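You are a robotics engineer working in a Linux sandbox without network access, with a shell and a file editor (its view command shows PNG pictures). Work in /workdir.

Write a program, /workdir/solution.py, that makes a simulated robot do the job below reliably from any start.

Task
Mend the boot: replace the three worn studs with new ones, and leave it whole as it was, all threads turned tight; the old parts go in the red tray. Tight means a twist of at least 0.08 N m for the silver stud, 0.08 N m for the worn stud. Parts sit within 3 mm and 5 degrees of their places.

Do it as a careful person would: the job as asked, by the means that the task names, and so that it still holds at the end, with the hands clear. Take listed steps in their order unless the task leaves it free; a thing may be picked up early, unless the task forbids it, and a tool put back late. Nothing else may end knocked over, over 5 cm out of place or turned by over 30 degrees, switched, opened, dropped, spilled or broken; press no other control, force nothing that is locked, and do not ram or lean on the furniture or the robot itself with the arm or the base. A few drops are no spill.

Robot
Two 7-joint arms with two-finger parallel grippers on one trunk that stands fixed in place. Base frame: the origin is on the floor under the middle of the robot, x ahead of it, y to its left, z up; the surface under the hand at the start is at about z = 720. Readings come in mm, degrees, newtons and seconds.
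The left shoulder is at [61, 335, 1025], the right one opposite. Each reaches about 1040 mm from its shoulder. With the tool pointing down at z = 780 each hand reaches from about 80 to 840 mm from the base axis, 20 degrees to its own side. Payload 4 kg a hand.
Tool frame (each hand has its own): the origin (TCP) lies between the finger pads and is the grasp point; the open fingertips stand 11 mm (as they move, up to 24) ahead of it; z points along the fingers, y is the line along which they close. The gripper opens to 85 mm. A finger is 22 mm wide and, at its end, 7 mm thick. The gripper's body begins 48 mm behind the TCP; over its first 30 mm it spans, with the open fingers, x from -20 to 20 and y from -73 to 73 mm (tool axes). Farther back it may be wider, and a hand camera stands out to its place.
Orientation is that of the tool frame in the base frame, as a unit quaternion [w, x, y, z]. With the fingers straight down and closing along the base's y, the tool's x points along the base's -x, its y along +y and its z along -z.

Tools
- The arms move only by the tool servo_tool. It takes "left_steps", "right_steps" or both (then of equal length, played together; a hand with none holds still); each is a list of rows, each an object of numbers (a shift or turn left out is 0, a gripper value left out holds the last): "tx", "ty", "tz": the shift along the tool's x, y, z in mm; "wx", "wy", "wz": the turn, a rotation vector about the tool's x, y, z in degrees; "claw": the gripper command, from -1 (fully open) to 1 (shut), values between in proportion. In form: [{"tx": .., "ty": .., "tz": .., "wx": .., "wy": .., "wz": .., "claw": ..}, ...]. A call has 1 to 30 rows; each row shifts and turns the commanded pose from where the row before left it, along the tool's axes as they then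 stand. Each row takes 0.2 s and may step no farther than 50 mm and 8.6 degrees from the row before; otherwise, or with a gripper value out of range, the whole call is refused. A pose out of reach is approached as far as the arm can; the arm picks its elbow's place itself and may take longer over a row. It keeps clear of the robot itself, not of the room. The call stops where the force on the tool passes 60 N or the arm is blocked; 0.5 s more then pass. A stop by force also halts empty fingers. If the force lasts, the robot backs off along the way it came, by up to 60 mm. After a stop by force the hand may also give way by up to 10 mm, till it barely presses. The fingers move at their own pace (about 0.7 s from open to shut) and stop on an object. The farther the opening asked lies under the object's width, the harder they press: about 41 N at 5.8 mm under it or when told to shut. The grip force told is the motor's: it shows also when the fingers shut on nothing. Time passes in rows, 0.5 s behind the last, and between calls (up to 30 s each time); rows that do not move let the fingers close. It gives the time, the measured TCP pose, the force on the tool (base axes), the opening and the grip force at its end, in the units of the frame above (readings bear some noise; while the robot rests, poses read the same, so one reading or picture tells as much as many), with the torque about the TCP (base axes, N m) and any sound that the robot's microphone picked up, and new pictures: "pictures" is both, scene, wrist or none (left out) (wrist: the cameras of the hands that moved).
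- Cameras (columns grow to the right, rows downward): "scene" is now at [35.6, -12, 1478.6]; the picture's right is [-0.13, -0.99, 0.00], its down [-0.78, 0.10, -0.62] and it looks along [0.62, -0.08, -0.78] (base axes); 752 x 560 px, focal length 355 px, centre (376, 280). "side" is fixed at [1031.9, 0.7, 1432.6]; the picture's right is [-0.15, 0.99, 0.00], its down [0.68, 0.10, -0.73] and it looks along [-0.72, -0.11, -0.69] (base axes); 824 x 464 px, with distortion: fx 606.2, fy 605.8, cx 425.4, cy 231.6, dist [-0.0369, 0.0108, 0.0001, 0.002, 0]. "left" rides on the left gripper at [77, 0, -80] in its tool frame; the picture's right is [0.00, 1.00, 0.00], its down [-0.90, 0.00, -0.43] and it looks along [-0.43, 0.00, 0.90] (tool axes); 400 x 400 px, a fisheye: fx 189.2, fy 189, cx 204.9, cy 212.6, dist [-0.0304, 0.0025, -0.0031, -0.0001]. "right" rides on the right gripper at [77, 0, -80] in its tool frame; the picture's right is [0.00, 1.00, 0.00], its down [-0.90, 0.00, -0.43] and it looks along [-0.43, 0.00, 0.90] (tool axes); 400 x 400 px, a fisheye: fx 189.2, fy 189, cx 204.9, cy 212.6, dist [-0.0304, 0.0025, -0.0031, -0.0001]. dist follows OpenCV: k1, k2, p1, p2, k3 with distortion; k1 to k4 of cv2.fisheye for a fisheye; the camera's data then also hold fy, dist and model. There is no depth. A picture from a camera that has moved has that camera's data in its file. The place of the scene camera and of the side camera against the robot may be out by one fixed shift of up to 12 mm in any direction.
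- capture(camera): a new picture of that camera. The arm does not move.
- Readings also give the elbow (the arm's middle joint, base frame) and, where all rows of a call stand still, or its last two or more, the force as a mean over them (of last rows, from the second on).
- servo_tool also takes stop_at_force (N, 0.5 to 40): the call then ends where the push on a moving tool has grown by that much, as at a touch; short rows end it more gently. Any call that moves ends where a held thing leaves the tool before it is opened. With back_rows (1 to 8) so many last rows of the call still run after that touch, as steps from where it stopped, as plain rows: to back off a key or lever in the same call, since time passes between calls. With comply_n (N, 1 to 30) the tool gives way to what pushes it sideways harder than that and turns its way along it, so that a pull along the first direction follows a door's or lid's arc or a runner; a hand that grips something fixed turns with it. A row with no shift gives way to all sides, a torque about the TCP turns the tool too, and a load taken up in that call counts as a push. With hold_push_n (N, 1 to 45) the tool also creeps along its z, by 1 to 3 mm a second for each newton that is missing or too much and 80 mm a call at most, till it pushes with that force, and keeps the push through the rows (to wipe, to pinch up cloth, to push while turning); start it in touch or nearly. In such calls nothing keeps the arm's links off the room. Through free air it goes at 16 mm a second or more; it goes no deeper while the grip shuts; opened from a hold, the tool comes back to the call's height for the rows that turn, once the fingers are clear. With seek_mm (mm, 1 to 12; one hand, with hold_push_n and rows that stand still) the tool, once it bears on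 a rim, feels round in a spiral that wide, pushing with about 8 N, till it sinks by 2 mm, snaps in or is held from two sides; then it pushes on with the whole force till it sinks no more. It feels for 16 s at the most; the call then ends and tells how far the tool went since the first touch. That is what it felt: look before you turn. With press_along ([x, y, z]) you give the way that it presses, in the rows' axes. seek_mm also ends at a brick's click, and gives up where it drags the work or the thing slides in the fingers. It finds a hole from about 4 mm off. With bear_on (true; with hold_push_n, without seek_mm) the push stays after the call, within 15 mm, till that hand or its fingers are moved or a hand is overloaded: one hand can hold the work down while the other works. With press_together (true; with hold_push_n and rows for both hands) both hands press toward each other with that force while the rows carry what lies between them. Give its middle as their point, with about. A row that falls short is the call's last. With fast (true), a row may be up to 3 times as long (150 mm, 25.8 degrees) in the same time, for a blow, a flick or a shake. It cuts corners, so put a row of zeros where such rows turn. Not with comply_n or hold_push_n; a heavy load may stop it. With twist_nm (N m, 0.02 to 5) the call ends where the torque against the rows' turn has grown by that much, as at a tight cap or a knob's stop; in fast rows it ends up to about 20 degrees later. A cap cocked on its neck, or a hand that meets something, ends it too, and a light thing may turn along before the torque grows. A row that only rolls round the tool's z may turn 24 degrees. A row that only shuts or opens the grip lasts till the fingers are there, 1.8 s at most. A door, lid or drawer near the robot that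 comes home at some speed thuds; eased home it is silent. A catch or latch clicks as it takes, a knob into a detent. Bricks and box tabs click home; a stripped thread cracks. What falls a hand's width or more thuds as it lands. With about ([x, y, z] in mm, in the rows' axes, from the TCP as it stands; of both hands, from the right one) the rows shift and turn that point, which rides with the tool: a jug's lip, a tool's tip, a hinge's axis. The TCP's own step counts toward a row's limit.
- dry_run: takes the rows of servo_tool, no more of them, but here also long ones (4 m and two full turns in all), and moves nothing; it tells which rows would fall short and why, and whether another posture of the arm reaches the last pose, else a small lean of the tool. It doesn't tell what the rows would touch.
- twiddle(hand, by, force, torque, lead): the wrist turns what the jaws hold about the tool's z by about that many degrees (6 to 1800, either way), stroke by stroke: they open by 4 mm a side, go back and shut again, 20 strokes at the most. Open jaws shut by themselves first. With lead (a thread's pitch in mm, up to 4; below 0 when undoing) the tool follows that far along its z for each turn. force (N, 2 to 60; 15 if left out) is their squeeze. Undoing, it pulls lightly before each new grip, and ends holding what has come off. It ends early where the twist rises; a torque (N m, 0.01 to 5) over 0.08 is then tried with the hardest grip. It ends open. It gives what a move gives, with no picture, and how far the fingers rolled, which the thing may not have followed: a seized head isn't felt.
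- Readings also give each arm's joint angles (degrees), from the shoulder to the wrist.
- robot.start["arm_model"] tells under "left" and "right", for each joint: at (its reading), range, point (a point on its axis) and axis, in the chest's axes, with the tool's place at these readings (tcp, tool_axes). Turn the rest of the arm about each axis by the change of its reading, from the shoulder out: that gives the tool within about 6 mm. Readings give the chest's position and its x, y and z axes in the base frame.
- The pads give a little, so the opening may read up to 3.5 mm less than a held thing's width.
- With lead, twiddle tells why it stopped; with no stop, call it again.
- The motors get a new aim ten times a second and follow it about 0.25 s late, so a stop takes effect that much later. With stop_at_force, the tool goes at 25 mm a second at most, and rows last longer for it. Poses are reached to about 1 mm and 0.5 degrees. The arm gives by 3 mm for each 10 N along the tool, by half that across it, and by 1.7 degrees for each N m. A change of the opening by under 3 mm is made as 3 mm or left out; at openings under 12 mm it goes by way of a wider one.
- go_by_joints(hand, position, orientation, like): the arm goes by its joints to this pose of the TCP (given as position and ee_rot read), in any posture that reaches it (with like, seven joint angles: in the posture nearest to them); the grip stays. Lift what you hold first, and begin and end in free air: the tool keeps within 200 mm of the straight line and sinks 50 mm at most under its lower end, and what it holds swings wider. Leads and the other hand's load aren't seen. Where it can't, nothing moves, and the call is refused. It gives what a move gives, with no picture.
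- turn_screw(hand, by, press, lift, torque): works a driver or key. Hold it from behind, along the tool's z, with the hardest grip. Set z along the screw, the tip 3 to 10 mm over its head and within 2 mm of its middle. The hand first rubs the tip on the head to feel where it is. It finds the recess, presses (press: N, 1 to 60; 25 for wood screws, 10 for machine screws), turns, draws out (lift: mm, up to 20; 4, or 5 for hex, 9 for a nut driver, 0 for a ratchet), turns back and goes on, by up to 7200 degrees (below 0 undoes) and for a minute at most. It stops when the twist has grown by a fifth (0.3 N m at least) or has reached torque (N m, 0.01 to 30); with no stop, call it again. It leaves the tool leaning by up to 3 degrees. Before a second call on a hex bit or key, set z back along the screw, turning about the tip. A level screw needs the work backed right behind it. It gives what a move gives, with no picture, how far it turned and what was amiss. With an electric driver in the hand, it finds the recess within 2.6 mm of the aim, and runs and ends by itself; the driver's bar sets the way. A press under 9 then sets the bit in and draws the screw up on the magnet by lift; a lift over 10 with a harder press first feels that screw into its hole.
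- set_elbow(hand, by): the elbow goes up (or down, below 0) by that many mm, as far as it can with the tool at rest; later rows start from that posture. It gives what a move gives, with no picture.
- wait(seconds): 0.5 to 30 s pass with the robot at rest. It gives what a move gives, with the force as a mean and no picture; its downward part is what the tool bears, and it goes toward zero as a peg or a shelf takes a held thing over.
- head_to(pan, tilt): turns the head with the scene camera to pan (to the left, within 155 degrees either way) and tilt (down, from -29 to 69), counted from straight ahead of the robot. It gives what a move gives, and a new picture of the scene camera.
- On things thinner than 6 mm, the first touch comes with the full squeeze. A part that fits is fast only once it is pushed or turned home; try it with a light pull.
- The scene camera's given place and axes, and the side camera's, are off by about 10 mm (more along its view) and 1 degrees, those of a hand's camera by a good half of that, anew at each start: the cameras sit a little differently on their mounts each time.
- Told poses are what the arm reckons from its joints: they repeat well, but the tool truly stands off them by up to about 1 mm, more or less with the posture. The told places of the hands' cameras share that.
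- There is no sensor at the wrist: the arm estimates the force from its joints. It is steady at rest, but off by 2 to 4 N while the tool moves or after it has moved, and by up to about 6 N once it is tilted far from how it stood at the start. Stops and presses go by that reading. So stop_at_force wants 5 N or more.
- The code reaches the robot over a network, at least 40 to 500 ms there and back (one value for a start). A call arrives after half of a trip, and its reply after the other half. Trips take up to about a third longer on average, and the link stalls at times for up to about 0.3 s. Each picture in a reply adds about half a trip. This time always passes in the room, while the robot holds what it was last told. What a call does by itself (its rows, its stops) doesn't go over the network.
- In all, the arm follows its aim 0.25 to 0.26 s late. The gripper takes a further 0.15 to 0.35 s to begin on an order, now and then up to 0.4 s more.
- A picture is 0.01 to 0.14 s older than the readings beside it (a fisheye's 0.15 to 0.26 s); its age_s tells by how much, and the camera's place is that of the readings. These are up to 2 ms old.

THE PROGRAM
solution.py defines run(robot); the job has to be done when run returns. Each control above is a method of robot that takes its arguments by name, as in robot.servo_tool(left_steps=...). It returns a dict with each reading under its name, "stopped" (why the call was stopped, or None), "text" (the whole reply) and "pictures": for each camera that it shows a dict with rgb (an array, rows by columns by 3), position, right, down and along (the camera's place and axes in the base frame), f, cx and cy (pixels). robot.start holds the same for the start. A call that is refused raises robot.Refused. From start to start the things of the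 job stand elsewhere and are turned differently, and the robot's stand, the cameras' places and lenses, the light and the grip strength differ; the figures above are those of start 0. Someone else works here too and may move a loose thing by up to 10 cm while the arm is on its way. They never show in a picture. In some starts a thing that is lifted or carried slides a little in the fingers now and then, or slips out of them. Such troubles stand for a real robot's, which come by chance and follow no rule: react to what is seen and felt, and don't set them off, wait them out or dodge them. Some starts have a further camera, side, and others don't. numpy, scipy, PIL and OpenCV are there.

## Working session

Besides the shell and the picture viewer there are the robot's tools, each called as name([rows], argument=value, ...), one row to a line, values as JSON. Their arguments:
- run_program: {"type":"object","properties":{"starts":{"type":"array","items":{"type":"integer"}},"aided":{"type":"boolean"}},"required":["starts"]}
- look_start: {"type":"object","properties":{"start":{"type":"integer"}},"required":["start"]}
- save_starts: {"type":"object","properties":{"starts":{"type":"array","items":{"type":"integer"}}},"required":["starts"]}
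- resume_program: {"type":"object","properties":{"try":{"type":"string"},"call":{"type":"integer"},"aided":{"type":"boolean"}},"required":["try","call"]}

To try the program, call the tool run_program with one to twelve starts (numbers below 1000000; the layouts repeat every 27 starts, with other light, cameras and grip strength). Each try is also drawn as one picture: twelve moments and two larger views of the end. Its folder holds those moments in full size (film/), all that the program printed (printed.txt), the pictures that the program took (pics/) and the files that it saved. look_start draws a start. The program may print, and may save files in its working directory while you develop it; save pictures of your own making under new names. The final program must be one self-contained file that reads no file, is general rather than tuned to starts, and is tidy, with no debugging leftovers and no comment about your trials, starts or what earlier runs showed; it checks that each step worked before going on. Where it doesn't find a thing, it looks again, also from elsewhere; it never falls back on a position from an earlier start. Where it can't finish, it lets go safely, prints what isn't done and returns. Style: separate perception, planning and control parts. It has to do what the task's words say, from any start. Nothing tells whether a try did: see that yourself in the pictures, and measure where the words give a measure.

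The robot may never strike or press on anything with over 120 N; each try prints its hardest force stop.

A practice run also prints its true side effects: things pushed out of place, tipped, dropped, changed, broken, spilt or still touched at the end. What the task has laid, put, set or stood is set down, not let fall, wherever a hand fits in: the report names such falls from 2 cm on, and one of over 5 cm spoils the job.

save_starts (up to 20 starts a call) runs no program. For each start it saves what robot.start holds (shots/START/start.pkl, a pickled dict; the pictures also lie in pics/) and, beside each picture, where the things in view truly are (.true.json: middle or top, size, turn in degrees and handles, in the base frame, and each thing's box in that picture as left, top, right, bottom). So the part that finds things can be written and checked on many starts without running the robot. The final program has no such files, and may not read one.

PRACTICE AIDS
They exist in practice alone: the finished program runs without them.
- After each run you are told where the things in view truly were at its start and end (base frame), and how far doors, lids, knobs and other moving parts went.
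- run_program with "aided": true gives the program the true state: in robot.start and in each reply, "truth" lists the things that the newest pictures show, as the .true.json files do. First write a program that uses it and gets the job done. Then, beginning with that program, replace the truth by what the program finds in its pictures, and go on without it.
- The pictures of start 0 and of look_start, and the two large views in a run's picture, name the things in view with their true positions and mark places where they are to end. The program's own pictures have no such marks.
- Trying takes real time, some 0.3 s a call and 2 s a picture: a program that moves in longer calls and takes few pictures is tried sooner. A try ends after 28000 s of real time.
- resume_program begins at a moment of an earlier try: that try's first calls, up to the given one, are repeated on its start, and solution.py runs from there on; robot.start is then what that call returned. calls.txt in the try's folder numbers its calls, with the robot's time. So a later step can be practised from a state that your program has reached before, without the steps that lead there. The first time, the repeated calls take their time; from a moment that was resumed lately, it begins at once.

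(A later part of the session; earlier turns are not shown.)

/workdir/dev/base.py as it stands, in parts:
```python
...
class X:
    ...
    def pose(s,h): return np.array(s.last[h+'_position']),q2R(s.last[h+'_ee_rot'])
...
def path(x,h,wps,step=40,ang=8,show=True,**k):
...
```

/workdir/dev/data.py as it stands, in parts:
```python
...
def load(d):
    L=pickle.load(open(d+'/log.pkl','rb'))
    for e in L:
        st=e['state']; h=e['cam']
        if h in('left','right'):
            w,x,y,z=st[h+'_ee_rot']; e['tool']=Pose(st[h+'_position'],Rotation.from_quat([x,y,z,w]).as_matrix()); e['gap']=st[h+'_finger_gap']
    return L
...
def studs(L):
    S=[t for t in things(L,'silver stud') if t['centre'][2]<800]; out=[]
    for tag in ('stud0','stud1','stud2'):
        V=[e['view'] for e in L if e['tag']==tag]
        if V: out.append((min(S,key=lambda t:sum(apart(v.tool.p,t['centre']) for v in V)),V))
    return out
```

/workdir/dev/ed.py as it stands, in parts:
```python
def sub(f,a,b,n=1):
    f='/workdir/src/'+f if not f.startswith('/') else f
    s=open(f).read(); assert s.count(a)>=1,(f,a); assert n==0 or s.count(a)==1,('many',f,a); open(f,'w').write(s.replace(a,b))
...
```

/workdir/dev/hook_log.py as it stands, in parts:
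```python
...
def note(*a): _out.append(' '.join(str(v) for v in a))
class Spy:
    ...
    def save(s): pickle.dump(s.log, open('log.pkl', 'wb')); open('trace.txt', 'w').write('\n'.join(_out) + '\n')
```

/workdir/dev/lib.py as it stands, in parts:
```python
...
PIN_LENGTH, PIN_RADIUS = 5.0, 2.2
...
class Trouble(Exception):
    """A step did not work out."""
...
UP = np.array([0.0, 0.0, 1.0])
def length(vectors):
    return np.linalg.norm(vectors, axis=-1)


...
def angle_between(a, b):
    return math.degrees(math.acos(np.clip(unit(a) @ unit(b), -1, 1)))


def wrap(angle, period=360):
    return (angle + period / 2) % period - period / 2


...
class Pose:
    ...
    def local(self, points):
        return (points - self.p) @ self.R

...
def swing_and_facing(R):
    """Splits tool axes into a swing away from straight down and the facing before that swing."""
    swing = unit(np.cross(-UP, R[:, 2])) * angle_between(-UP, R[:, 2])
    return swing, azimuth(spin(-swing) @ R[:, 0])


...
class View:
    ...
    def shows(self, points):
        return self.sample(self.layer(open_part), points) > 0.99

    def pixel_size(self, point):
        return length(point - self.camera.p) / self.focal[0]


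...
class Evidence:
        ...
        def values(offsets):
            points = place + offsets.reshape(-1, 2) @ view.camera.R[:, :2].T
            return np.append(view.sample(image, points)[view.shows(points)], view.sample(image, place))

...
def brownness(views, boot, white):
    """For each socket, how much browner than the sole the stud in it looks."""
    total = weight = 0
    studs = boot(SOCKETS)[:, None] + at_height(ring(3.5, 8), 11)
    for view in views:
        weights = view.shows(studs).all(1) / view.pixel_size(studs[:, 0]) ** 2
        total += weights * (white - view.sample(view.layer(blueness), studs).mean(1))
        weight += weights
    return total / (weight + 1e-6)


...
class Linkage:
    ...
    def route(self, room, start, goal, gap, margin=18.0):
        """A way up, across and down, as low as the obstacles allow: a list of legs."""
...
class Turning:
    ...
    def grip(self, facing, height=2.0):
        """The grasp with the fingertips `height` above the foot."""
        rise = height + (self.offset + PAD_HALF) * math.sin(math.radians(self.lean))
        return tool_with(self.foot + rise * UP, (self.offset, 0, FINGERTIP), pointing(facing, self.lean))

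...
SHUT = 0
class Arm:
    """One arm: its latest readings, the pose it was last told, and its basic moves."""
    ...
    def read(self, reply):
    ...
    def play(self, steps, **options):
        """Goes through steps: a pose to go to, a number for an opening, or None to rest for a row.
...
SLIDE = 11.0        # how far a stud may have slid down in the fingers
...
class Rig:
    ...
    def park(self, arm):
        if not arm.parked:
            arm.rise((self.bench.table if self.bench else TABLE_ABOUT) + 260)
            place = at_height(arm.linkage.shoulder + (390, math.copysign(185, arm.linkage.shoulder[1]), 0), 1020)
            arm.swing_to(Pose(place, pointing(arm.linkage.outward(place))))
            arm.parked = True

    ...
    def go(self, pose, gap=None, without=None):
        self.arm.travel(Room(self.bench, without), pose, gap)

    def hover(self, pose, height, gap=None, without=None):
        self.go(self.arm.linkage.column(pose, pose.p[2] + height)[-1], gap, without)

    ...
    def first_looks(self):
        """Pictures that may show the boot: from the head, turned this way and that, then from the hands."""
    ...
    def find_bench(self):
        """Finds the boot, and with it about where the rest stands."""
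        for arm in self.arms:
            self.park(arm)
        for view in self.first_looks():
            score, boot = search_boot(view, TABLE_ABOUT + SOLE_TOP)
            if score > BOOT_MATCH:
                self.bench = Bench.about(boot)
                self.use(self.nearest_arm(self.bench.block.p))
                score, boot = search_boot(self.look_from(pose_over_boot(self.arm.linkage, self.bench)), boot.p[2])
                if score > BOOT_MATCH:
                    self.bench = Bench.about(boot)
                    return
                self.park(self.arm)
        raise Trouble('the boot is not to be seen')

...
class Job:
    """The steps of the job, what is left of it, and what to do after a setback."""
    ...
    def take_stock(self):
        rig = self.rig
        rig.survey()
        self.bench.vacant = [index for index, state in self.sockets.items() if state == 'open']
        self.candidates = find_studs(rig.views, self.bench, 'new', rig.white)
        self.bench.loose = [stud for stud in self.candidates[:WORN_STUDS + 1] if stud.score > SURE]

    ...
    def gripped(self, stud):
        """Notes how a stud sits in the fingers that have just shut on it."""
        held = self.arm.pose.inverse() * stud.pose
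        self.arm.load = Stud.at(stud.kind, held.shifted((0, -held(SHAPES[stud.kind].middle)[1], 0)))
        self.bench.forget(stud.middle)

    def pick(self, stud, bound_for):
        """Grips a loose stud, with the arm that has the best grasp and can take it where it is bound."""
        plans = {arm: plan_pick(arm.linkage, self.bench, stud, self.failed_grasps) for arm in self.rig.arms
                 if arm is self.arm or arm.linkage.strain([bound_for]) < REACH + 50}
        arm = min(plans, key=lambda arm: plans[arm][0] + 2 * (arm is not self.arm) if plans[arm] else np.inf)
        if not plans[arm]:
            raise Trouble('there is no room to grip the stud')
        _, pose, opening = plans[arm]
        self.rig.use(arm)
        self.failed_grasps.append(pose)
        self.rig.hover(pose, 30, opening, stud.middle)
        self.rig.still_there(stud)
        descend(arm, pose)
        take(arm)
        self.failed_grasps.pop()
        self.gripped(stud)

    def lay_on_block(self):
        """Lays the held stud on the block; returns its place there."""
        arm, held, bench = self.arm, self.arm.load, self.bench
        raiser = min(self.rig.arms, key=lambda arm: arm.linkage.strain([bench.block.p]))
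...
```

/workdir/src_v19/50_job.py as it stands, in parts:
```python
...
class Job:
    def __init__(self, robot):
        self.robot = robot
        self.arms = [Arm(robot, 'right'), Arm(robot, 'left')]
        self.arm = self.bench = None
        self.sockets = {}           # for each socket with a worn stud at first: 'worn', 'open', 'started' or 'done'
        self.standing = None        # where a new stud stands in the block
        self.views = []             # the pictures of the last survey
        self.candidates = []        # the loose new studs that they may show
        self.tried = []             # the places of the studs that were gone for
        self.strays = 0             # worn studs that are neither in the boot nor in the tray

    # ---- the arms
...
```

```bash
cd /workdir && cat > /tmp/e4.py <<'E'
import sys,re; sys.path.insert(0,'/workdir/dev')
from ed import *
sub('50_job.py','''        self.gripped(stud)
        rig.hover(turning.grip(turning.high), 40)
        rig.go(turning.grip(turning.high, grip_height + PIN_LENGTH + SLIDE + 4), without=turning.foot)
        self.sockets[index] = 'started'
''','''        self.gripped(stud)
        self.sockets[index] = 'started'
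        rig.hover(turning.grip(turning.high), 40)
        rig.go(turning.grip(turning.high, grip_height + PIN_LENGTH + SLIDE + 4), without=turning.foot)
''')
sub('48_rig.py','''        for arm in self.arms:
            self.park(arm)
        for view in self.first_looks():''','''        self.views = []
        for arm in self.arms:
            arm.mount = None
            self.park(arm)
        for view in self.first_looks():''')
sub('26_search.py','''        weights = view.shows(studs).all(1) / view.pixel_size(studs[:, 0]) ** 2
''','''        from_above = view.camera.p[2] > boot.p[2] + 150
        weights = from_above * view.shows(studs).all(1) / view.pixel_size(studs[:, 0]) ** 2
''')
E
python /tmp/e4.py && cat > dev/hook_trace.py <<'E'
def _traced(owner, name, show=None):
    f = getattr(owner, name) if owner else globals()[name]
    def g(*a, **k):
        if owner in (Job, Rig): note('>>', name, *[x for x in a[1:] if isinstance(x, (int, str))]); SPY.tag = name
        elif owner is None and not show: note(' >', name)
        try: r = f(*a, **k)
        except Trouble as t: note('!!', name, t); raise
        except Exception: note('!!', name, 'EXC', traceback.format_exc()[-700:]); raise
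        if show: note('  =', name, show(r, *a))
        return r
    if owner: setattr(owner, name, g)
    else: globals()[name] = g
def _st(s, *a): return s and f'{s.kind} {s.middle.round(1)} h{wrap(s.heading):.0f} t{s.tilt:.0f} s{s.score:.2f}'
def _po(p): return f'{p.p.round(1)} f{swing_and_facing(p.R)[1]:.0f} lean{angle_between(p.z, -UP):.0f}'
for n in 'take_stock pick lay_on_block raise_stud stand_new_stud put_in_tray count_strays clear_stray reach_stud remove_worn bring_new resume_new advance begin review recover end'.split(): _traced(Job, n)
for n in 'find_bench measure_camera feel_block survey still_there look_in_tray check_tray inspect_socket'.split(): _traced(Rig, n)
_traced(Rig, 'examine', _st)
for n in ('stand_in_hole', 'unscrew', 'start_thread', 'descend'): _traced(None, n)
_traced(None, 'tighten', lambda r, *a: r); _traced(None, 'seated', lambda r, *a: r); _traced(None, 'touch_down', lambda r, *a: round(r, 1))
_traced(StudFit, 'follow', _st); _traced(None, 'plan_turning', lambda r, *a: (r.lean, round(r.low), round(r.high)))
_traced(None, 'fit_loose_stud', _st); _traced(None, 'fit_seated_stud', _st)
_traced(None, 'find_studs', lambda r, *a: [_st(s) for s in r]); _traced(None, 'plan_pick', lambda r, *a: r and (round(r[0], 1), _po(r[1]), round(r[2]))); _traced(None, 'plan_laying', lambda r, *a: _po(r))
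_traced(None, 'plan_drop', lambda r, *a: _po(r[0])); _traced(None, 'plan_standing', lambda r, *a: _po(r[0])); _traced(None, 'find_tray', lambda r, *a: r and (r.p.round(1), round(r.yaw)))
_traced(None, 'tray_contents', lambda r, *a: r and np.round(r).tolist()); _traced(None, 'empty_socket', lambda r, v, p: r is not None and (r.round(1), (r - p).round(1)))
_traced(None, 'fit_block', lambda r, *a: (r[0].p.round(1), round(r[0].yaw, 1), r[1].round(1))); _traced(None, 'search_boot', lambda r, *a: (round(r[0], 2), r[1] and r[1].p.round(1)))
_traced(None, 'brownness', lambda r, *a: r.round(2))
_traced(None, 'comes_free', lambda r, *a: r)
def _inhand(arm, why):
    if not arm.holding or 'truth' not in SPY.start: return
    tag = SPY.tag; SPY.tag = 'held ' + why
    o = arm.robot.capture(camera=arm.side); SPY.tag = tag
    S = [t for t in o.get('truth') or [] if t['name'] in ('silver stud', 'worn stud')]
    t = min(S, key=lambda t: length(np.array(t['centre']) - arm.pose.p), default=None)
    note('  = held', why, t and (arm.pose.local(np.array(t['centre'])).round(1), t['tilt']), 'thought', arm.load and (arm.load.middle.round(1), round(angle_between(arm.pose.R @ arm.load.pose.z, UP))))
_g = Job.gripped
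def _gr(s, stud): _g(s, stud); _inhand(s.arm, 'grip')
Job.gripped = _gr
_tr = Arm.travel
def _trav(s, *a, **k): _tr(s, *a, **k); _inhand(s, 'travel')
Arm.travel = _trav
_run = run
def run(robot):
    global SPY
    SPY = Spy(robot)
    try: _run(SPY)
    except Exception: t = traceback.format_exc(); note(t); print(t[-500:])
    finally: SPY.save()
E
cat > dev/hook_drop.py <<'E'
# ---- dev only: lets a stud fall on purpose, to try the recovery; ends after the first socket
import random
class _Over(BaseException): pass
_plan = {}
_tr2 = Arm.travel
def _trav2(s, room, goal, gap=None):
    if not _plan:
        r = random.Random(str(SPY.start['right_position'])); k = r.random()
        _plan.update(kind='worn' if k < 0.6 else 'new', share=r.choice([0.05, 0.25, 0.4, 0.6, 0.8]) if k < 0.6 else r.choice([0.6, 0.8, 0.9, 1.0]), done=False)
    if s.load and not _plan['done'] and s.load.kind == _plan['kind'] and (s.load.kind == 'worn' or SPY.tag == 'examine' and goal.p[2] > 880):
        _plan['done'] = True
        poses = [p for leg in s.linkage.route(room, s.aim, goal, s.gap) for p in leg]
        d = np.cumsum([length(a.p - b.p) + 1e-3 for a, b in zip([s.aim] + poses, poses)])
        n = int(np.searchsorted(d, _plan['share'] * d[-1] - 1e-6)) + 1
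        s.play(poses[:n] + [None]); at = s.pose.p.round()
        s.play([30, None, None]); s.play([SHUT])
        note('## dropped', _plan, at); print('dropped', _plan['kind'], at)
        raise Trouble('the stud slipped out of the fingers')
    _tr2(s, room, goal, gap)
Arm.travel = _trav2
_ch = Job.chores
def _chores(s):
    if _plan.get('done') and not s.strays and (_plan['kind'] == 'worn' or 'done' in s.sockets.values()): raise _Over
    return _ch(s)
Job.chores = _chores
_w = Job.work
def _work(s):
    try: _w(s)
    except _Over: s.take_stock(); s.rig.park(s.arm)
Job.work = _work
E
./build.sh dev/hook_log.py dev/hook_trace.py dev/hook_drop.py && python -c "import ast;ast.parse(open('solution.py').read())" && cat > dev/names.py <<'E'
"""undefined and unused names in the clean build"""
import ast,builtins,symtable,re
src=open('/workdir/dev/lib.py').read(); top=symtable.symtable(src,'x','exec'); G={s.get_name() for s in top.get_symbols() if s.is_assigned() or s.is_imported() or s.is_namespace()}
def walk(t):
    for s in t.get_symbols():
        if s.is_global() and s.get_name() not in G and not hasattr(builtins,s.get_name()): print('undefined',s.get_name(),'in',t.get_name())
        if t.get_type()=='function' and (s.is_local() or s.is_parameter()) and not s.is_referenced() and s.get_name() not in('_','self') and not any(s.get_name() in [x.get_name() for x in c.get_symbols()] for c in t.get_children()): print('unused local',s.get_name(),'in',t.get_name())
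    for c in t.get_children(): walk(c)
walk(top)
T=ast.parse(src); names=G|{n.name for n in ast.walk(T) if isinstance(n,ast.FunctionDef)}|{n.attr for n in ast.walk(T) if isinstance(n,ast.Attribute) and isinstance(n.ctx,ast.Store)}
for n in sorted(names):
    if len(re.findall(r'\b'+n+r'\b',src))<2 and not n.startswith('__') and n!='run': print('unused',n)
print('long lines',sum(len(l)>120 for l in src.split('\n')),'of',src.count('\n'))
E
python dev/names.py
```

```text
unused local start in ring
unused local side in gripper_parts
unused local margin in match_sole
unused local place in empty_socket
unused local scores in holes_in
unused local z in __init__
unused local .0 in genexpr
unused local .0 in genexpr
unused local .0 in genexpr
unused local pose in cost
unused local .0 in genexpr
unused local bare in sole_white
unused local place in forget
unused local without in solids
unused local a in solids
unused local b in solids
unused local half in solids
unused local place in height_at
unused local .0 in genexpr
unused local .0 in genexpr
unused local linkage in survey_poses
unused local at in lambda
unused local .0 in genexpr
unused local raiser in plan_laying
unused local height in arc
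unused local turn in free
unused local height in plan_lifting
unused local at_hole in plan_lifting
unused local .0 in genexpr
unused local bound_for in pick
unused local .0 in genexpr
long lines 16 of 2041
```

run_program(starts=[8,9,11,12,13,14,17,19,20,21,22,23], aided=true)

```text
start 8: the program ran to its end; ended at 566 s after 278 calls; force stops 0; side effects: none; picture: runs/020_start8/film.png
truly, at the start (base frame, mm): silver stud middle [479.0, -266.0, 738.0], turned -77.0 degrees; silver stud middle [686.0, 93.0, 858.0], turned -90.0 degrees; silver stud middle [634.0, -50.0, 858.0], turned -90.0 degrees; silver stud middle [758.0, -164.0, 737.0], turned 150.0 degrees; silver stud middle [478.0, -58.0, 738.0], turned -8.0 degrees; silver stud middle [693.0, -107.0, 858.0], turned -90.0 degrees; worn stud middle [644.0, 93.0, 856.0], turned -90.0 degrees; worn stud middle [693.0, -50.0, 856.0], turned -90.0 degrees; worn stud middle [641.0, -107.0, 856.0], turned -90.0 degrees; stud tray top [515.0, 155.0, 733.0], turned -90.0 degrees; red tray middle [515.0, 155.0, 740.0], turned -90.0 degrees; blue football boot middle [665.0, -15.0, 790.0], turned -90.0 degrees; stud changing board middle [615.0, -15.0, 730.0], turned -90.0 degrees; new rubber outsole middle [620.0, 320.0, 731.0], turned -180.0 degrees
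truly, at the end (base frame, mm): silver stud middle [479.0, -267.0, 738.0], turned -77.0 degrees; silver stud middle [686.0, 93.0, 858.0], turned -90.0 degrees; silver stud middle [634.0, -50.0, 858.0], turned -90.0 degrees; silver stud middle [758.0, -164.0, 737.0], turned 150.0 degrees; silver stud middle [491.0, -165.0, 747.0], turned -60.0 degrees; silver stud middle [694.0, -107.0, 858.0], turned -90.0 degrees; worn stud middle [644.0, 93.0, 856.0], turned -90.0 degrees; worn stud middle [693.0, -50.0, 856.0], turned -90.0 degrees; worn stud middle [514.0, 188.0, 741.0], turned 180.0 degrees; stud tray top [515.0, 155.0, 733.0], turned -90.0 degrees; lasted black shoe middle [515.0, 590.0, 786.0], turned -90.0 degrees; soling cradle middle [515.0, 590.0, 754.0], turned -90.0 degrees; new rubber outsole middle [620.0, 320.0, 731.0], turned -180.0 degrees
Setback: the pin did not find the hole.
dropped worn [525.  40. 914.]
Setback: the stud slipped out of the fingers.
Not done: socket 1 has no tight new stud.
Not done: socket 4 has no tight new stud.
Not done: socket 5 has no tight new stud.

start 9: the program ran to its end; ended at 901 s after 365 calls; force stops 0; side effects: none; picture: runs/020_start9/film.png
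truly, at the start (base frame, mm): silver stud middle [475.0, -571.0, 737.0], turned 124.0 degrees; silver stud middle [564.0, -543.0, 858.0], turned 90.0 degrees; silver stud middle [616.0, -400.0, 858.0], turned 90.0 degrees; silver stud middle [674.0, -350.0, 737.0], turned 49.0 degrees; silver stud middle [712.0, -496.0, 737.0], turned -131.0 degrees; silver stud middle [557.0, -343.0, 858.0], turned 90.0 degrees; worn stud middle [606.0, -543.0, 856.0], turned 90.0 degrees; worn stud middle [557.0, -400.0, 856.0], turned 90.0 degrees; worn stud middle [609.0, -343.0, 856.0], turned 90.0 degrees; stud tray top [735.0, -605.0, 733.0], turned 90.0 degrees; blue football boot middle [585.0, -435.0, 790.0], turned 90.0 degrees
truly, at the end (base frame, mm): silver stud middle [475.0, -571.0, 737.0], turned 124.0 degrees; silver stud middle [564.0, -543.0, 858.0], turned 90.0 degrees; silver stud middle [615.0, -400.0, 858.0], turned 90.0 degrees; silver stud middle [556.0, -400.0, 858.0], turned 78.0 degrees; silver stud middle [712.0, -496.0, 737.0], turned -131.0 degrees; silver stud middle [556.0, -343.0, 858.0], turned 90.0 degrees; worn stud middle [606.0, -543.0, 856.0], turned 90.0 degrees; worn stud middle [735.0, -570.0, 742.0], turned 180.0 degrees; worn stud middle [608.0, -343.0, 856.0], turned 90.0 degrees; stud tray top [735.0, -605.0, 733.0], turned 90.0 degrees; blue football boot middle [584.0, -435.0, 790.0], turned 90.0 degrees; stud changing board middle [635.0, -435.0, 730.0], turned 90.0 degrees; red tray middle [735.0, -605.0, 740.0], turned 90.0 degrees; new rubber outsole middle [630.0, -770.0, 731.0], turned 0.0 degrees
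dropped new [ 648. -332.  919.]
Setback: the stud slipped out of the fingers.
Setback: a stud has left its socket.
Not done: socket 1 has no tight new stud.
Not done: socket 5 has no tight new stud.

start 11: the program ran to its end; ended at 2099 s after 768 calls; force stops 0; side effects: stud worn was dropped, not set down; picture: runs/020_start11/film.png
truly, at the start (base frame, mm): silver stud middle [570.0, -286.0, 729.0], turned 171.0 degrees; silver stud middle [686.0, 93.0, 858.0], turned -90.0 degrees; silver stud middle [634.0, -50.0, 858.0], turned -90.0 degrees; silver stud middle [576.0, -123.0, 737.0], turned 11.0 degrees; silver stud middle [487.0, 12.0, 737.0], turned -2.0 degrees; silver stud middle [693.0, -107.0, 858.0], turned -90.0 degrees; worn stud middle [644.0, 93.0, 856.0], turned -90.0 degrees; worn stud middle [693.0, -50.0, 856.0], turned -90.0 degrees; worn stud middle [641.0, -107.0, 856.0], turned -90.0 degrees; stud tray top [515.0, 155.0, 733.0], turned -90.0 degrees; red tray middle [515.0, 155.0, 740.0], turned -90.0 degrees; blue football boot middle [665.0, -15.0, 790.0], turned -90.0 degrees; stud changing board middle [615.0, -15.0, 730.0], turned -90.0 degrees
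truly, at the end (base frame, mm): silver stud middle [645.0, 94.0, 858.0], turned -120.0 degrees; silver stud middle [687.0, 94.0, 858.0], turned -90.0 degrees; silver stud middle [635.0, -49.0, 858.0], turned -90.0 degrees; silver stud middle [641.0, -106.0, 858.0], turned -74.0 degrees; silver stud middle [694.0, -49.0, 858.0], turned 109.0 degrees; silver stud middle [693.0, -106.0, 858.0], turned -90.0 degrees; worn stud middle [515.0, 127.0, 741.0], turned 12.0 degrees; worn stud middle [481.0, 199.0, 741.0], turned -147.0 degrees; worn stud middle [604.0, -50.0, 740.0], turned -74.0 degrees; stud tray top [508.0, 166.0, 733.0], turned -75.0 degrees; lasted black shoe middle [515.0, 590.0, 786.0], turned -90.0 degrees; soling cradle middle [515.0, 590.0, 754.0], turned -90.0 degrees; new rubber outsole middle [620.0, 320.0, 731.0], turned -180.0 degrees
dropped worn [584. -44. 914.]
Setback: the stud slipped out of the fingers.
Setback: the worn stud is not where it was seen.
Setback: the worn stud is not where it was seen.
Setback: the worn stud is not where it was seen.
Setback: the new stud is not where it was seen.
Setback: the worn stud is not where it was seen.
Setback: there is no way to look at a place from near by.
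Setback: the worn stud is not where it was seen.
Setback: the fingers shut to 3 mm, which is not a stud.
Setback: the stud is no longer where it was.
Setback: the worn stud is not where it was seen.
Not done: worn studs missing from the tray: 1.

start 12: the program ran to its end; ended at 451 s after 202 calls; force stops 0; side effects: none; picture: runs/020_start12/film.png
truly, at the start (base frame, mm): silver stud middle [745.0, -187.0, 737.0], turned -156.0 degrees; silver stud middle [686.0, 93.0, 858.0], turned -90.0 degrees; silver stud middle [634.0, -50.0, 858.0], turned -90.0 degrees; silver stud middle [452.0, -111.0, 737.0], turned -72.0 degrees; silver stud middle [549.0, 37.0, 737.0], turned 156.0 degrees; silver stud middle [693.0, -107.0, 858.0], turned -90.0 degrees; worn stud middle [644.0, 93.0, 856.0], turned -90.0 degrees; worn stud middle [693.0, -50.0, 856.0], turned -90.0 degrees; worn stud middle [641.0, -107.0, 856.0], turned -90.0 degrees; stud tray top [515.0, 155.0, 733.0], turned -90.0 degrees; red tray middle [515.0, 155.0, 740.0], turned -90.0 degrees; blue football boot middle [665.0, -15.0, 790.0], turned -90.0 degrees; new rubber outsole middle [620.0, 320.0, 731.0], turned -180.0 degrees; stud changing board middle [615.0, -15.0, 730.0], turned -90.0 degrees
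truly, at the end (base frame, mm): silver stud middle [745.0, -187.0, 737.0], turned -156.0 degrees; silver stud middle [686.0, 94.0, 858.0], turned -90.0 degrees; silver stud middle [635.0, -50.0, 858.0], turned -90.0 degrees; silver stud middle [452.0, -111.0, 737.0], turned -72.0 degrees; silver stud middle [491.0, -164.0, 747.0], turned 110.0 degrees; silver stud middle [694.0, -106.0, 858.0], turned -90.0 degrees; worn stud middle [644.0, 93.0, 856.0], turned -90.0 degrees; worn stud middle [694.0, -49.0, 856.0], turned -90.0 degrees; worn stud middle [518.0, 187.0, 741.0], turned 179.0 degrees; stud tray top [515.0, 155.0, 733.0], turned -90.0 degrees; lasted black shoe middle [515.0, 590.0, 786.0], turned -90.0 degrees; soling cradle middle [515.0, 590.0, 754.0], turned -90.0 degrees; new rubber outsole middle [620.0, 320.0, 731.0], turned -180.0 degrees
dropped worn [458.  92. 887.]
Setback: the stud slipped out of the fingers.
Setback: the worn stud is not where it was seen.
Not done: socket 1 has no tight new stud.
Not done: socket 4 has no tight new stud.
Not done: socket 5 has no tight new stud.

start 13: the program ran to its end; ended at 2579 s after 1019 calls; force stops 0; side effects: stud worn was dropped, not set down; picture: runs/020_start13/film.png
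truly, at the start (base frame, mm): silver stud middle [560.0, 1.0, 737.0], turned 48.0 degrees; silver stud middle [686.0, 93.0, 858.0], turned -90.0 degrees; silver stud middle [634.0, -50.0, 858.0], turned -90.0 degrees; silver stud middle [537.0, -57.0, 737.0], turned -18.0 degrees; silver stud middle [576.0, -196.0, 737.0], turned 72.0 degrees; silver stud middle [693.0, -107.0, 858.0], turned -90.0 degrees; worn stud middle [644.0, 93.0, 856.0], turned -90.0 degrees; worn stud middle [693.0, -50.0, 856.0], turned -90.0 degrees; worn stud middle [641.0, -107.0, 856.0], turned -90.0 degrees; stud tray top [515.0, 155.0, 733.0], turned -90.0 degrees; red tray middle [515.0, 155.0, 740.0], turned -90.0 degrees; blue football boot middle [665.0, -15.0, 790.0], turned -90.0 degrees; stud changing board middle [615.0, -15.0, 730.0], turned -90.0 degrees; new rubber outsole middle [620.0, 320.0, 731.0], turned -180.0 degrees
truly, at the end (base frame, mm): silver stud middle [644.0, 93.0, 858.0], turned 121.0 degrees; silver stud middle [686.0, 93.0, 858.0], turned -90.0 degrees; silver stud middle [635.0, -50.0, 858.0], turned -90.0 degrees; silver stud middle [643.0, -107.0, 858.0], turned -75.0 degrees; silver stud middle [694.0, -49.0, 858.0], turned 109.0 degrees; silver stud middle [695.0, -106.0, 858.0], turned -90.0 degrees; worn stud middle [514.0, 120.0, 742.0], turned 0.0 degrees; worn stud middle [516.0, 189.0, 742.0], turned -180.0 degrees; worn stud middle [584.0, -46.0, 738.0], turned -137.0 degrees; stud tray top [515.0, 155.0, 733.0], turned -90.0 degrees; lasted black shoe middle [515.0, 590.0, 786.0], turned -90.0 degrees; soling cradle middle [515.0, 590.0, 754.0], turned -90.0 degrees; new rubber outsole middle [620.0, 320.0, 731.0], turned -180.0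 degrees
dropped worn [584. -45. 914.]
Setback: the stud slipped out of the fingers.
Setback: the fingers met something on the way down.
Setback: the worn stud is not where it was seen.
Setback: the worn stud is not where it was seen.
Setback: the stud slipped out of the fingers.
Setback: a stud has left its socket.
Setback: no loose new stud is to be seen.
Setback: no loose new stud is to be seen.
Setback: no loose new stud is to be seen.
Setback: the worn stud is not where it was seen.
Setback: the worn stud is not where it was seen.
Setback: the worn stud is not where it was seen.
Setback: no loose new stud is to be seen.
Setback: no loose new stud is to be seen.
Setback: the stud is no longer where it was.
Setback: the worn stud is not where it was seen.
Setback: the stud is no longer where it was.
Not done: worn studs missing from the tray: 1.

start 14: the program ran to its end; ended at 782 s after 315 calls; force stops 0; side effects: none; picture: runs/020_start14/film.png
truly, at the start (base frame, mm): silver stud middle [509.0, -293.0, 729.0], turned -18.0 degrees; silver stud middle [686.0, 93.0, 858.0], turned -90.0 degrees; silver stud middle [634.0, -50.0, 858.0], turned -90.0 degrees; silver stud middle [510.0, 64.0, 737.0], turned 57.0 degrees; silver stud middle [563.0, -80.0, 738.0], turned 46.0 degrees; silver stud middle [693.0, -107.0, 858.0], turned -90.0 degrees; worn stud middle [644.0, 93.0, 856.0], turned -90.0 degrees; worn stud middle [693.0, -50.0, 856.0], turned -90.0 degrees; worn stud middle [641.0, -107.0, 856.0], turned -90.0 degrees; stud tray top [515.0, 155.0, 733.0], turned -90.0 degrees; red tray middle [515.0, 155.0, 740.0], turned -90.0 degrees; blue football boot middle [665.0, -15.0, 790.0], turned -90.0 degrees; stud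 changing board middle [615.0, -15.0, 730.0], turned -90.0 degrees
truly, at the end (base frame, mm): silver stud middle [509.0, -293.0, 729.0], turned -18.0 degrees; silver stud middle [686.0, 94.0, 858.0], turned -90.0 degrees; silver stud middle [634.0, -50.0, 858.0], turned -90.0 degrees; silver stud middle [641.0, -106.0, 858.0], turned 106.0 degrees; silver stud middle [630.0, -261.0, 737.0], turned 90.0 degrees; silver stud middle [693.0, -106.0, 858.0], turned -90.0 degrees; worn stud middle [644.0, 94.0, 856.0], turned -90.0 degrees; worn stud middle [693.0, -49.0, 856.0], turned -90.0 degrees; worn stud middle [514.0, 189.0, 742.0], turned 180.0 degrees; stud tray top [515.0, 155.0, 733.0], turned -90.0 degrees; lasted black shoe middle [515.0, 590.0, 786.0], turned -90.0 degrees; soling cradle middle [515.0, 590.0, 754.0], turned -90.0 degrees; new rubber outsole middle [620.0, 320.0, 731.0], turned -180.0 degrees
dropped new [ 641. -105.  917.]
Setback: the stud slipped out of the fingers.
Setback: a stud has left its socket.
Not done: socket 4 has no tight new stud.
Not done: socket 5 has no tight new stud.

start 17: the program ran to its end; ended at 413 s after 176 calls; force stops 0; side effects: none; picture: runs/020_start17/film.png
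truly, at the start (base frame, mm): silver stud middle [590.0, 115.0, 737.0], turned 162.0 degrees; silver stud middle [686.0, 93.0, 858.0], turned -90.0 degrees; silver stud middle [634.0, -50.0, 858.0], turned -90.0 degrees; silver stud middle [459.0, -165.0, 738.0], turned 58.0 degrees; silver stud middle [594.0, -189.0, 737.0], turned -110.0 degrees; silver stud middle [693.0, -107.0, 858.0], turned -90.0 degrees; worn stud middle [644.0, 93.0, 856.0], turned -90.0 degrees; worn stud middle [693.0, -50.0, 856.0], turned -90.0 degrees; worn stud middle [641.0, -107.0, 856.0], turned -90.0 degrees; stud tray top [517.0, 73.0, 733.0], turned -90.0 degrees; red tray middle [517.0, 73.0, 740.0], turned -90.0 degrees
truly, at the end (base frame, mm): silver stud middle [590.0, 115.0, 737.0], turned 162.0 degrees; silver stud middle [686.0, 93.0, 858.0], turned -90.0 degrees; silver stud middle [634.0, -50.0, 858.0], turned -90.0 degrees; silver stud middle [519.0, 105.0, 741.0], turned 146.0 degrees; silver stud middle [540.0, -164.0, 747.0], turned -72.0 degrees; silver stud middle [693.0, -107.0, 858.0], turned -90.0 degrees; worn stud middle [644.0, 93.0, 856.0], turned -90.0 degrees; worn stud middle [693.0, -50.0, 856.0], turned -90.0 degrees; worn stud middle [641.0, -107.0, 860.0], turned -99.0 degrees; stud tray top [517.0, 73.0, 733.0], turned -90.0 degrees; lasted black shoe middle [515.0, 590.0, 786.0], turned -90.0 degrees; soling cradle middle [515.0, 590.0, 754.0], turned -90.0 degrees; new rubber outsole middle [620.0, 320.0, 731.0], turned -180.0 degrees
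dropped worn [ 641. -107.  914.]
Setback: the stud slipped out of the fingers.
Not done: socket 1 has no tight new stud.
Not done: socket 4 has no tight new stud.
Not done: socket 5 has no tight new stud.

start 19: the program ran to its end; ended at 2002 s after 786 calls; force stops 0; side effects: stud worn was dropped, not set down; picture: runs/020_start19/film.png
truly, at the start (base frame, mm): silver stud middle [564.0, -182.0, 738.0], turned 94.0 degrees; silver stud middle [686.0, -7.0, 858.0], turned -90.0 degrees; silver stud middle [634.0, -150.0, 858.0], turned -90.0 degrees; silver stud middle [757.0, -107.0, 737.0], turned 32.0 degrees; silver stud middle [527.0, -105.0, 737.0], turned 131.0 degrees; silver stud middle [693.0, -207.0, 858.0], turned -90.0 degrees; worn stud middle [644.0, -7.0, 856.0], turned -90.0 degrees; worn stud middle [693.0, -150.0, 856.0], turned -90.0 degrees; worn stud middle [641.0, -207.0, 856.0], turned -90.0 degrees; stud tray top [515.0, 55.0, 733.0], turned -90.0 degrees; blue football boot middle [665.0, -115.0, 790.0], turned -90.0 degrees; stud changing board middle [615.0, -115.0, 730.0], turned -90.0 degrees; red tray middle [515.0, 55.0, 740.0], turned -90.0 degrees
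truly, at the end (base frame, mm): silver stud middle [643.0, -206.0, 858.0], turned -83.0 degrees; silver stud middle [688.0, -6.0, 858.0], turned -90.0 degrees; silver stud middle [636.0, -149.0, 858.0], turned -90.0 degrees; silver stud middle [646.0, -6.0, 858.0], turned -68.0 degrees; silver stud middle [695.0, -149.0, 858.0], turned -79.0 degrees; silver stud middle [695.0, -206.0, 858.0], turned -90.0 degrees; worn stud middle [516.0, 22.0, 742.0], turned 180.0 degrees; worn stud middle [516.0, 90.0, 742.0], turned -180.0 degrees; worn stud middle [356.0, 13.0, 729.0], turned 60.0 degrees; stud tray top [516.0, 55.0, 733.0], turned -90.0 degrees; lasted black shoe middle [515.0, 490.0, 786.0], turned -90.0 degrees; soling cradle middle [515.0, 490.0, 754.0], turned -90.0 degrees; brown leather quarter middle [660.0, 703.0, 721.0], turned 90.0 degrees; black shoe upper middle [772.0, 630.0, 756.0], turned 128.0 degrees
dropped worn [448.   2. 888.]
Setback: the stud slipped out of the fingers.
Setback: the worn stud is not where it was seen.
Setback: the worn stud is not where it was seen.
Setback: the stud is no longer where it was.
Setback: the worn stud is not where it was seen.
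Setback: the worn stud is not where it was seen.
Setback: the worn stud is not where it was seen.
Setback: the worn stud is not where it was seen.
Setback: the worn stud is not where it was seen.
Setback: the stud is no longer where it was.
Not done: worn studs missing from the tray: 1.

start 20: the program ran to its end; ended at 709 s after 331 calls; force stops 0; side effects: none; picture: runs/020_start20/film.png
truly, at the start (base frame, mm): silver stud middle [583.0, -103.0, 737.0], turned 63.0 degrees; silver stud middle [686.0, 93.0, 858.0], turned -90.0 degrees; silver stud middle [634.0, -50.0, 858.0], turned -90.0 degrees; silver stud middle [813.0, -140.0, 728.0], turned -1.0 degrees; silver stud middle [581.0, -156.0, 737.0], turned 37.0 degrees; silver stud middle [693.0, -107.0, 858.0], turned -90.0 degrees; worn stud middle [644.0, 93.0, 856.0], turned -90.0 degrees; worn stud middle [693.0, -50.0, 856.0], turned -90.0 degrees; worn stud middle [641.0, -107.0, 856.0], turned -90.0 degrees; stud tray top [504.0, 14.0, 733.0], turned -123.0 degrees; red tray middle [504.0, 14.0, 740.0], turned -123.0 degrees; blue football boot middle [665.0, -15.0, 790.0], turned -90.0 degrees; stud changing board middle [615.0, -15.0, 730.0], turned -90.0 degrees
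truly, at the end (base frame, mm): silver stud middle [643.0, -107.0, 858.0], turned -73.0 degrees; silver stud middle [687.0, 93.0, 858.0], turned -90.0 degrees; silver stud middle [635.0, -50.0, 858.0], turned -90.0 degrees; silver stud middle [813.0, -140.0, 728.0], turned -1.0 degrees; silver stud middle [581.0, -156.0, 737.0], turned 37.0 degrees; silver stud middle [695.0, -107.0, 858.0], turned -90.0 degrees; worn stud middle [645.0, 93.0, 856.0], turned -90.0 degrees; worn stud middle [694.0, -50.0, 856.0], turned -90.0 degrees; worn stud middle [524.0, 42.0, 742.0], turned 147.0 degrees; stud tray top [504.0, 14.0, 733.0], turned -123.0 degrees; lasted black shoe middle [515.0, 590.0, 786.0], turned -90.0 degrees; soling cradle middle [515.0, 590.0, 754.0], turned -90.0 degrees; new rubber outsole middle [620.0, 320.0, 731.0], turned -180.0 degrees
dropped new [ 552. -142.  918.]
Setback: the stud slipped out of the fingers.
Setback: a stud has left its socket.
Not done: socket 4 has no tight new stud.
Not done: socket 5 has no tight new stud.

start 21: the program ran to its end; ended at 568 s after 220 calls; force stops 0; side effects: none; picture: runs/020_start21/film.png
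truly, at the start (base frame, mm): silver stud middle [706.0, 69.0, 737.0], turned -37.0 degrees; silver stud middle [686.0, -7.0, 858.0], turned -90.0 degrees; silver stud middle [634.0, -150.0, 858.0], turned -90.0 degrees; silver stud middle [585.0, -357.0, 737.0], turned -159.0 degrees; silver stud middle [580.0, -150.0, 737.0], turned -150.0 degrees; silver stud middle [693.0, -207.0, 858.0], turned -90.0 degrees; worn stud middle [644.0, -7.0, 856.0], turned -90.0 degrees; worn stud middle [693.0, -150.0, 856.0], turned -90.0 degrees; worn stud middle [641.0, -207.0, 856.0], turned -90.0 degrees; stud tray top [515.0, 55.0, 733.0], turned -90.0 degrees; blue football boot middle [665.0, -115.0, 790.0], turned -90.0 degrees; red tray middle [515.0, 55.0, 740.0], turned -90.0 degrees; stud changing board middle [615.0, -115.0, 730.0], turned -90.0 degrees; new rubber outsole middle [620.0, 220.0, 731.0], turned -180.0 degrees
truly, at the end (base frame, mm): silver stud middle [706.0, 69.0, 737.0], turned -37.0 degrees; silver stud middle [687.0, -7.0, 858.0], turned -90.0 degrees; silver stud middle [635.0, -150.0, 858.0], turned -90.0 degrees; silver stud middle [585.0, -357.0, 737.0], turned -159.0 degrees; silver stud middle [643.0, -207.0, 858.0], turned 94.0 degrees; silver stud middle [695.0, -206.0, 858.0], turned -90.0 degrees; worn stud middle [645.0, -7.0, 856.0], turned -90.0 degrees; worn stud middle [694.0, -149.0, 856.0], turned -90.0 degrees; worn stud middle [517.0, 91.0, 742.0], turned -180.0 degrees; stud tray top [515.0, 55.0, 733.0], turned -90.0 degrees; lasted black shoe middle [515.0, 490.0, 786.0], turned -90.0 degrees; soling cradle middle [515.0, 490.0, 754.0], turned -90.0 degrees; brown leather quarter middle [660.0, 703.0, 721.0],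 turned 90.0 degrees; black shoe upper middle [772.0, 630.0, 756.0], turned 128.0 degrees
dropped new [ 643. -205.  918.]
Setback: the stud slipped out of the fingers.
Not done: socket 4 has no tight new stud.
Not done: socket 5 has no tight new stud.

start 22: the program ran to its end; ended at 1907 s after 828 calls; force stops 0; side effects: stud worn was dropped, not set down; picture: runs/020_start22/film.png
truly, at the start (base frame, mm): silver stud middle [594.0, -29.0, 737.0], turned 113.0 degrees; silver stud middle [686.0, -107.0, 858.0], turned -90.0 degrees; silver stud middle [634.0, -250.0, 858.0], turned -90.0 degrees; silver stud middle [712.0, -397.0, 737.0], turned -126.0 degrees; silver stud middle [754.0, -344.0, 737.0], turned -157.0 degrees; silver stud middle [693.0, -307.0, 858.0], turned -90.0 degrees; worn stud middle [644.0, -107.0, 856.0], turned -90.0 degrees; worn stud middle [693.0, -250.0, 856.0], turned -90.0 degrees; worn stud middle [641.0, -307.0, 856.0], turned -90.0 degrees; stud tray top [512.0, -174.0, 733.0], turned 122.0 degrees; blue football boot middle [665.0, -215.0, 790.0], turned -90.0 degrees; red tray middle [512.0, -174.0, 740.0], turned 122.0 degrees; stud changing board middle [615.0, -215.0, 730.0], turned -90.0 degrees
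truly, at the end (base frame, mm): silver stud middle [695.0, -251.0, 858.0], turned 91.0 degrees; silver stud middle [688.0, -108.0, 858.0], turned -90.0 degrees; silver stud middle [636.0, -251.0, 858.0], turned -90.0 degrees; silver stud middle [643.0, -308.0, 858.0], turned -93.0 degrees; silver stud middle [646.0, -108.0, 858.0], turned -75.0 degrees; silver stud middle [695.0, -308.0, 858.0], turned -90.0 degrees; worn stud middle [520.0, -165.0, 742.0], turned -104.0 degrees; worn stud middle [475.0, -135.0, 742.0], turned 166.0 degrees; worn stud middle [581.0, -284.0, 737.0], turned -161.0 degrees; stud tray top [485.0, -155.0, 733.0], turned 166.0 degrees; lasted black shoe middle [515.0, 390.0, 786.0], turned -90.0 degrees; soling cradle middle [515.0, 390.0, 754.0], turned -90.0 degrees; brown leather quarter middle [660.0, 603.0, 721.0], turned 90.0 degrees; black shoe upper middle [772.0, 530.0, 756.0], turned 128.0 degrees; grey leather offcut middle [736.0, 639.0, 721.0], turned 90.0 degrees; blue football boot middle [667.0, -216.0, 790.0], turned -90.0 degrees
dropped worn [ 582. -277.  913.]
Setback: the stud slipped out of the fingers.
Setback: the stud is no longer where it was.
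Setback: the stud is no longer where it was.
Setback: the fingers shut to 3 mm, which is not a stud.
Setback: the stud slipped out of the fingers.
Setback: the worn stud is not where it was seen.
Setback: the worn stud is not where it was seen.
Setback: the worn stud is not where it was seen.
Setback: the stud is no longer where it was.
Setback: the stud is no longer where it was.
Setback: the left hand did not get where it was sent (None).
Not done: worn studs missing from the tray: 1.

start 23: the program ran to its end; ended at 563 s after 201 calls; force stops 0; side effects: stud worn was dropped, not set down; picture: runs/020_start23/film.png
truly, at the start (base frame, mm): silver stud middle [513.0, -65.0, 737.0], turned 14.0 degrees; silver stud middle [686.0, 93.0, 858.0], turned -90.0 degrees; silver stud middle [634.0, -50.0, 858.0], turned -90.0 degrees; silver stud middle [743.0, -159.0, 737.0], turned -28.0 degrees; silver stud middle [455.0, -204.0, 737.0], turned 123.0 degrees; silver stud middle [693.0, -107.0, 858.0], turned -90.0 degrees; worn stud middle [644.0, 93.0, 856.0], turned -90.0 degrees; worn stud middle [693.0, -50.0, 856.0], turned -90.0 degrees; worn stud middle [641.0, -107.0, 856.0], turned -90.0 degrees; stud tray top [517.0, 46.0, 733.0], turned -177.0 degrees; red tray middle [517.0, 46.0, 740.0], turned -177.0 degrees; blue football boot middle [665.0, -15.0, 790.0], turned -90.0 degrees; new rubber outsole middle [620.0, 320.0, 731.0], turned -180.0 degrees; stud changing board middle [615.0, -15.0, 730.0], turned -90.0 degrees
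truly, at the end (base frame, mm): silver stud middle [489.0, 46.0, 741.0], turned -75.0 degrees; silver stud middle [686.0, 93.0, 858.0], turned -90.0 degrees; silver stud middle [634.0, -50.0, 858.0], turned -90.0 degrees; silver stud middle [743.0, -159.0, 737.0], turned -28.0 degrees; silver stud middle [490.0, -164.0, 747.0], turned 107.0 degrees; silver stud middle [693.0, -107.0, 858.0], turned -90.0 degrees; worn stud middle [644.0, 93.0, 856.0], turned -90.0 degrees; worn stud middle [693.0, -50.0, 856.0], turned -90.0 degrees; worn stud middle [452.0, -15.0, 738.0], turned 141.0 degrees; stud tray top [517.0, 46.0, 733.0], turned -177.0 degrees; lasted black shoe middle [515.0, 590.0, 786.0], turned -90.0 degrees; soling cradle middle [515.0, 590.0, 754.0], turned -90.0 degrees; new rubber outsole middle [620.0, 320.0, 731.0], turned -180.0 degrees
dropped worn [452. -16. 887.]
Setback: the stud slipped out of the fingers.
Setback: the stud is no longer where it was.
Not done: socket 1 has no tight new stud.
Not done: socket 4 has no tight new stud.
Not done: socket 5 has no tight new stud.
```

```bash
cd /workdir && for s in 11 13 17 19 22 23; do echo "== $s"; grep "## drop\|= find_studs \['worn\|= fit_loose_stud worn\|= follow worn\|!! examine the worn\|!! pick" runs/020_start$s/trace.txt | sed "s/'worn //g; s/ h[-0-9]* / /g; s/\.[0-9] / /g; s/  */ /g" | cut -c1-250 | head -9; done
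```

```text
== 11
## dropped {'kind': 'worn', 'share': 0.25, 'done': True} [584. -44. 914.]
 = find_studs [[ 483 -243. 738.3] t95 s0.94', [442 -19 729.4] t87 s1.22', [442 -1 728.9] t37 s1.21', [ 462 -174 738.6] t92 s0.73']
 = fit_loose_stud worn [ 487. -248 740. ] t113 s0.68
!! examine the worn stud is not where it was seen
 = find_studs [[ 463 -219 737.9] t92 s0.94', [ 488 -247 738.2] t85 s0.91', [ 462 -183 738.6] t93 s0.78']
 = fit_loose_stud worn [ 460 -215 738.6] t94 s0.76
!! examine the worn stud is not where it was seen
 = find_studs [[ 483 -243 739.2] t108 s0.88', [442 -21 729.1] t87 s1.18', [442. -3 728.9] t36 s1.19', [ 463 -215 737.9] t90 s0.81', [ 463 -184 738.1] t91 s0.81', [ 477 -274 729.2] t94 s0.57']
 = fit_loose_stud worn [443 -28 728.9] t91 s0.67
== 13
## dropped {'kind': 'worn', 'share': 0.25, 'done': True} [584. -45. 914.]
 = find_studs [[ 571 -207 737.9] t93 s0.81', [441 2 728.8] t90 s1.13', [ 463. -171 738.2] t91 s0.79', [ 488 -247 738.4] t86 s0.97', [ 464 -223 737.6] t90 s0.84']
 = fit_loose_stud worn [ 571 -207 738.4] t33 s0.98
 = follow worn [ 572 -210 738.1] t33 s1.12
!! pick the fingers met something on the way down
 = find_studs [[ 572 -179 737.9] t90 s1.33', [ 571 -208 737.8] t94 s0.80', [442 1 728.9] t90 s1.09', [ 491 -243 738.1] t95 s0.93', [ 464 -217 737.9] t91 s0.89', [ 465 -233. 737.6] t89 s0.86', [ 463 -179 738.3] t91 s0.72', [555. 15 738. ] t35 s0.63']
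 = fit_loose_stud worn [ 570. -166 738.7] t32 s1.37
!! examine the worn stud is not where it was seen
 = find_studs [[ 572 -179 737.9] t91 s1.39', [ 571 -208 737.9] t94 s0.85', [553 12 737.7] t32 s0.90', [ 464 -187 737.9] t91 s0.71', [443 -3 729.5] t84 s0.91', [ 464 -130 737.9] t91 s0.72', [ 448. -237 728.8] t93 s0.70']
== 17
## dropped {'kind': 'worn', 'share': 0.05, 'done': True} [ 641. -107. 914.]
 = find_studs [[ 461 -181 738.5] t180 s0.96', [ 461 -145 739.4] t113 s1.20', [ 461 -206 739.2] t114 s0.97']
 = fit_loose_stud worn [ 460 -182 738.9] t30 s0.98
 = follow worn [ 457 -181 738.4] t30 s1.32
== 19
## dropped {'kind': 'worn', 'share': 0.8, 'done': True} [448. 2. 888.]
 = find_studs [[ 748 -111 737.5] t90 s1.21', [461 42 737.6] t87 s1.19', [461. 20. 738.] t89 s1.30', [ 463 -311 737.8] t91 s0.74', [ 463 -274 738.4] t91 s0.75']
 = fit_loose_stud worn [ 750 -109 738.6] t109 s1.05
!! examine the worn stud is not where it was seen
 = find_studs [[ 748 -113. 737.2] t36 s1.31', [461 20 738. ] t90 s1.29', [ 464 -310 737.8] t91 s0.72', [ 463 -272 738.4] t91 s0.77', [ 445 -343 729.4] t95 s0.79']
 = fit_loose_stud worn [463 20 738.4] t91 s1.10
!! examine the worn stud is not where it was seen
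 = find_studs [[ 442 -119 729.4] t86 s1.01', [ 464 -314 738.1] t90 s0.76', [ 466 -268 738. ] t90 s0.64', [ 464. -218 737.9] t90 s0.67']
 = fit_loose_stud worn [ 441. -106 729.2] t87 s0.92
== 22
## dropped {'kind': 'worn', 'share': 0.25, 'done': True} [ 582. -277. 913.]
 = find_studs [[ 488 -229 737.9] t86 s1.32', [ 472. -204 737.3] t86 s1.28', [ 451 -179 737.9] t97 s1.39', [587 -34 737.6] t110 s1.33', [ 464 -415 737.5] t92 s0.79', [ 464 -376 736.9] t92 s0.77']
 = fit_loose_stud worn [ 490 -234 737.1] t88 s1.23
 = follow worn [ 494 -234 737.6] t88 s0.31
!! pick the stud is no longer where it was
 = find_studs [[ 489. -230 737.4] t94 s1.27', [ 453 -177 728.6] t36 s1.42', [587 -35 737.5] t110 s1.22', [ 464 -410 737.7] t93 s0.77', [ 464 -379 737.4] t92 s0.80', [ 460 -338 737.7] t91 s0.52']
 = fit_loose_stud worn [ 451 -174 737.5] t34 s1.38
 = follow worn [ 455 -174 728.7] t34 s0.51
!! pick the stud is no longer where it was
== 23
## dropped {'kind': 'worn', 'share': 0.8, 'done': True} [452. -16. 887.]
 = find_studs [[448 20 737.7] t180 s1.52', [ 734 -162 736.4] t90 s1.03', [ 460 -197 737.6] t93 s0.83', [ 463 -182 737.5] t91 s0.62']
 = fit_loose_stud worn [446 19 728.3] t35 s1.35
 = follow worn [450 17 728.3] t35 s0.91
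!! pick the stud is no longer where it was
 = find_studs [[447 20 728.7] t180 s1.53', [504 -77. 737.2] t37 s1.10', [444 -18. 728. ] t35 s1.17', [ 734 -162 736.4] t90 s0.97', [ 461 -207. 737.7] t93 s0.61', [ 462 -173 737.7] t91 s0.57']
 = fit_loose_stud worn [500 -69 737.4] t106 s1.01
 = follow worn [500 -69 738.3] t106 s0.76
```

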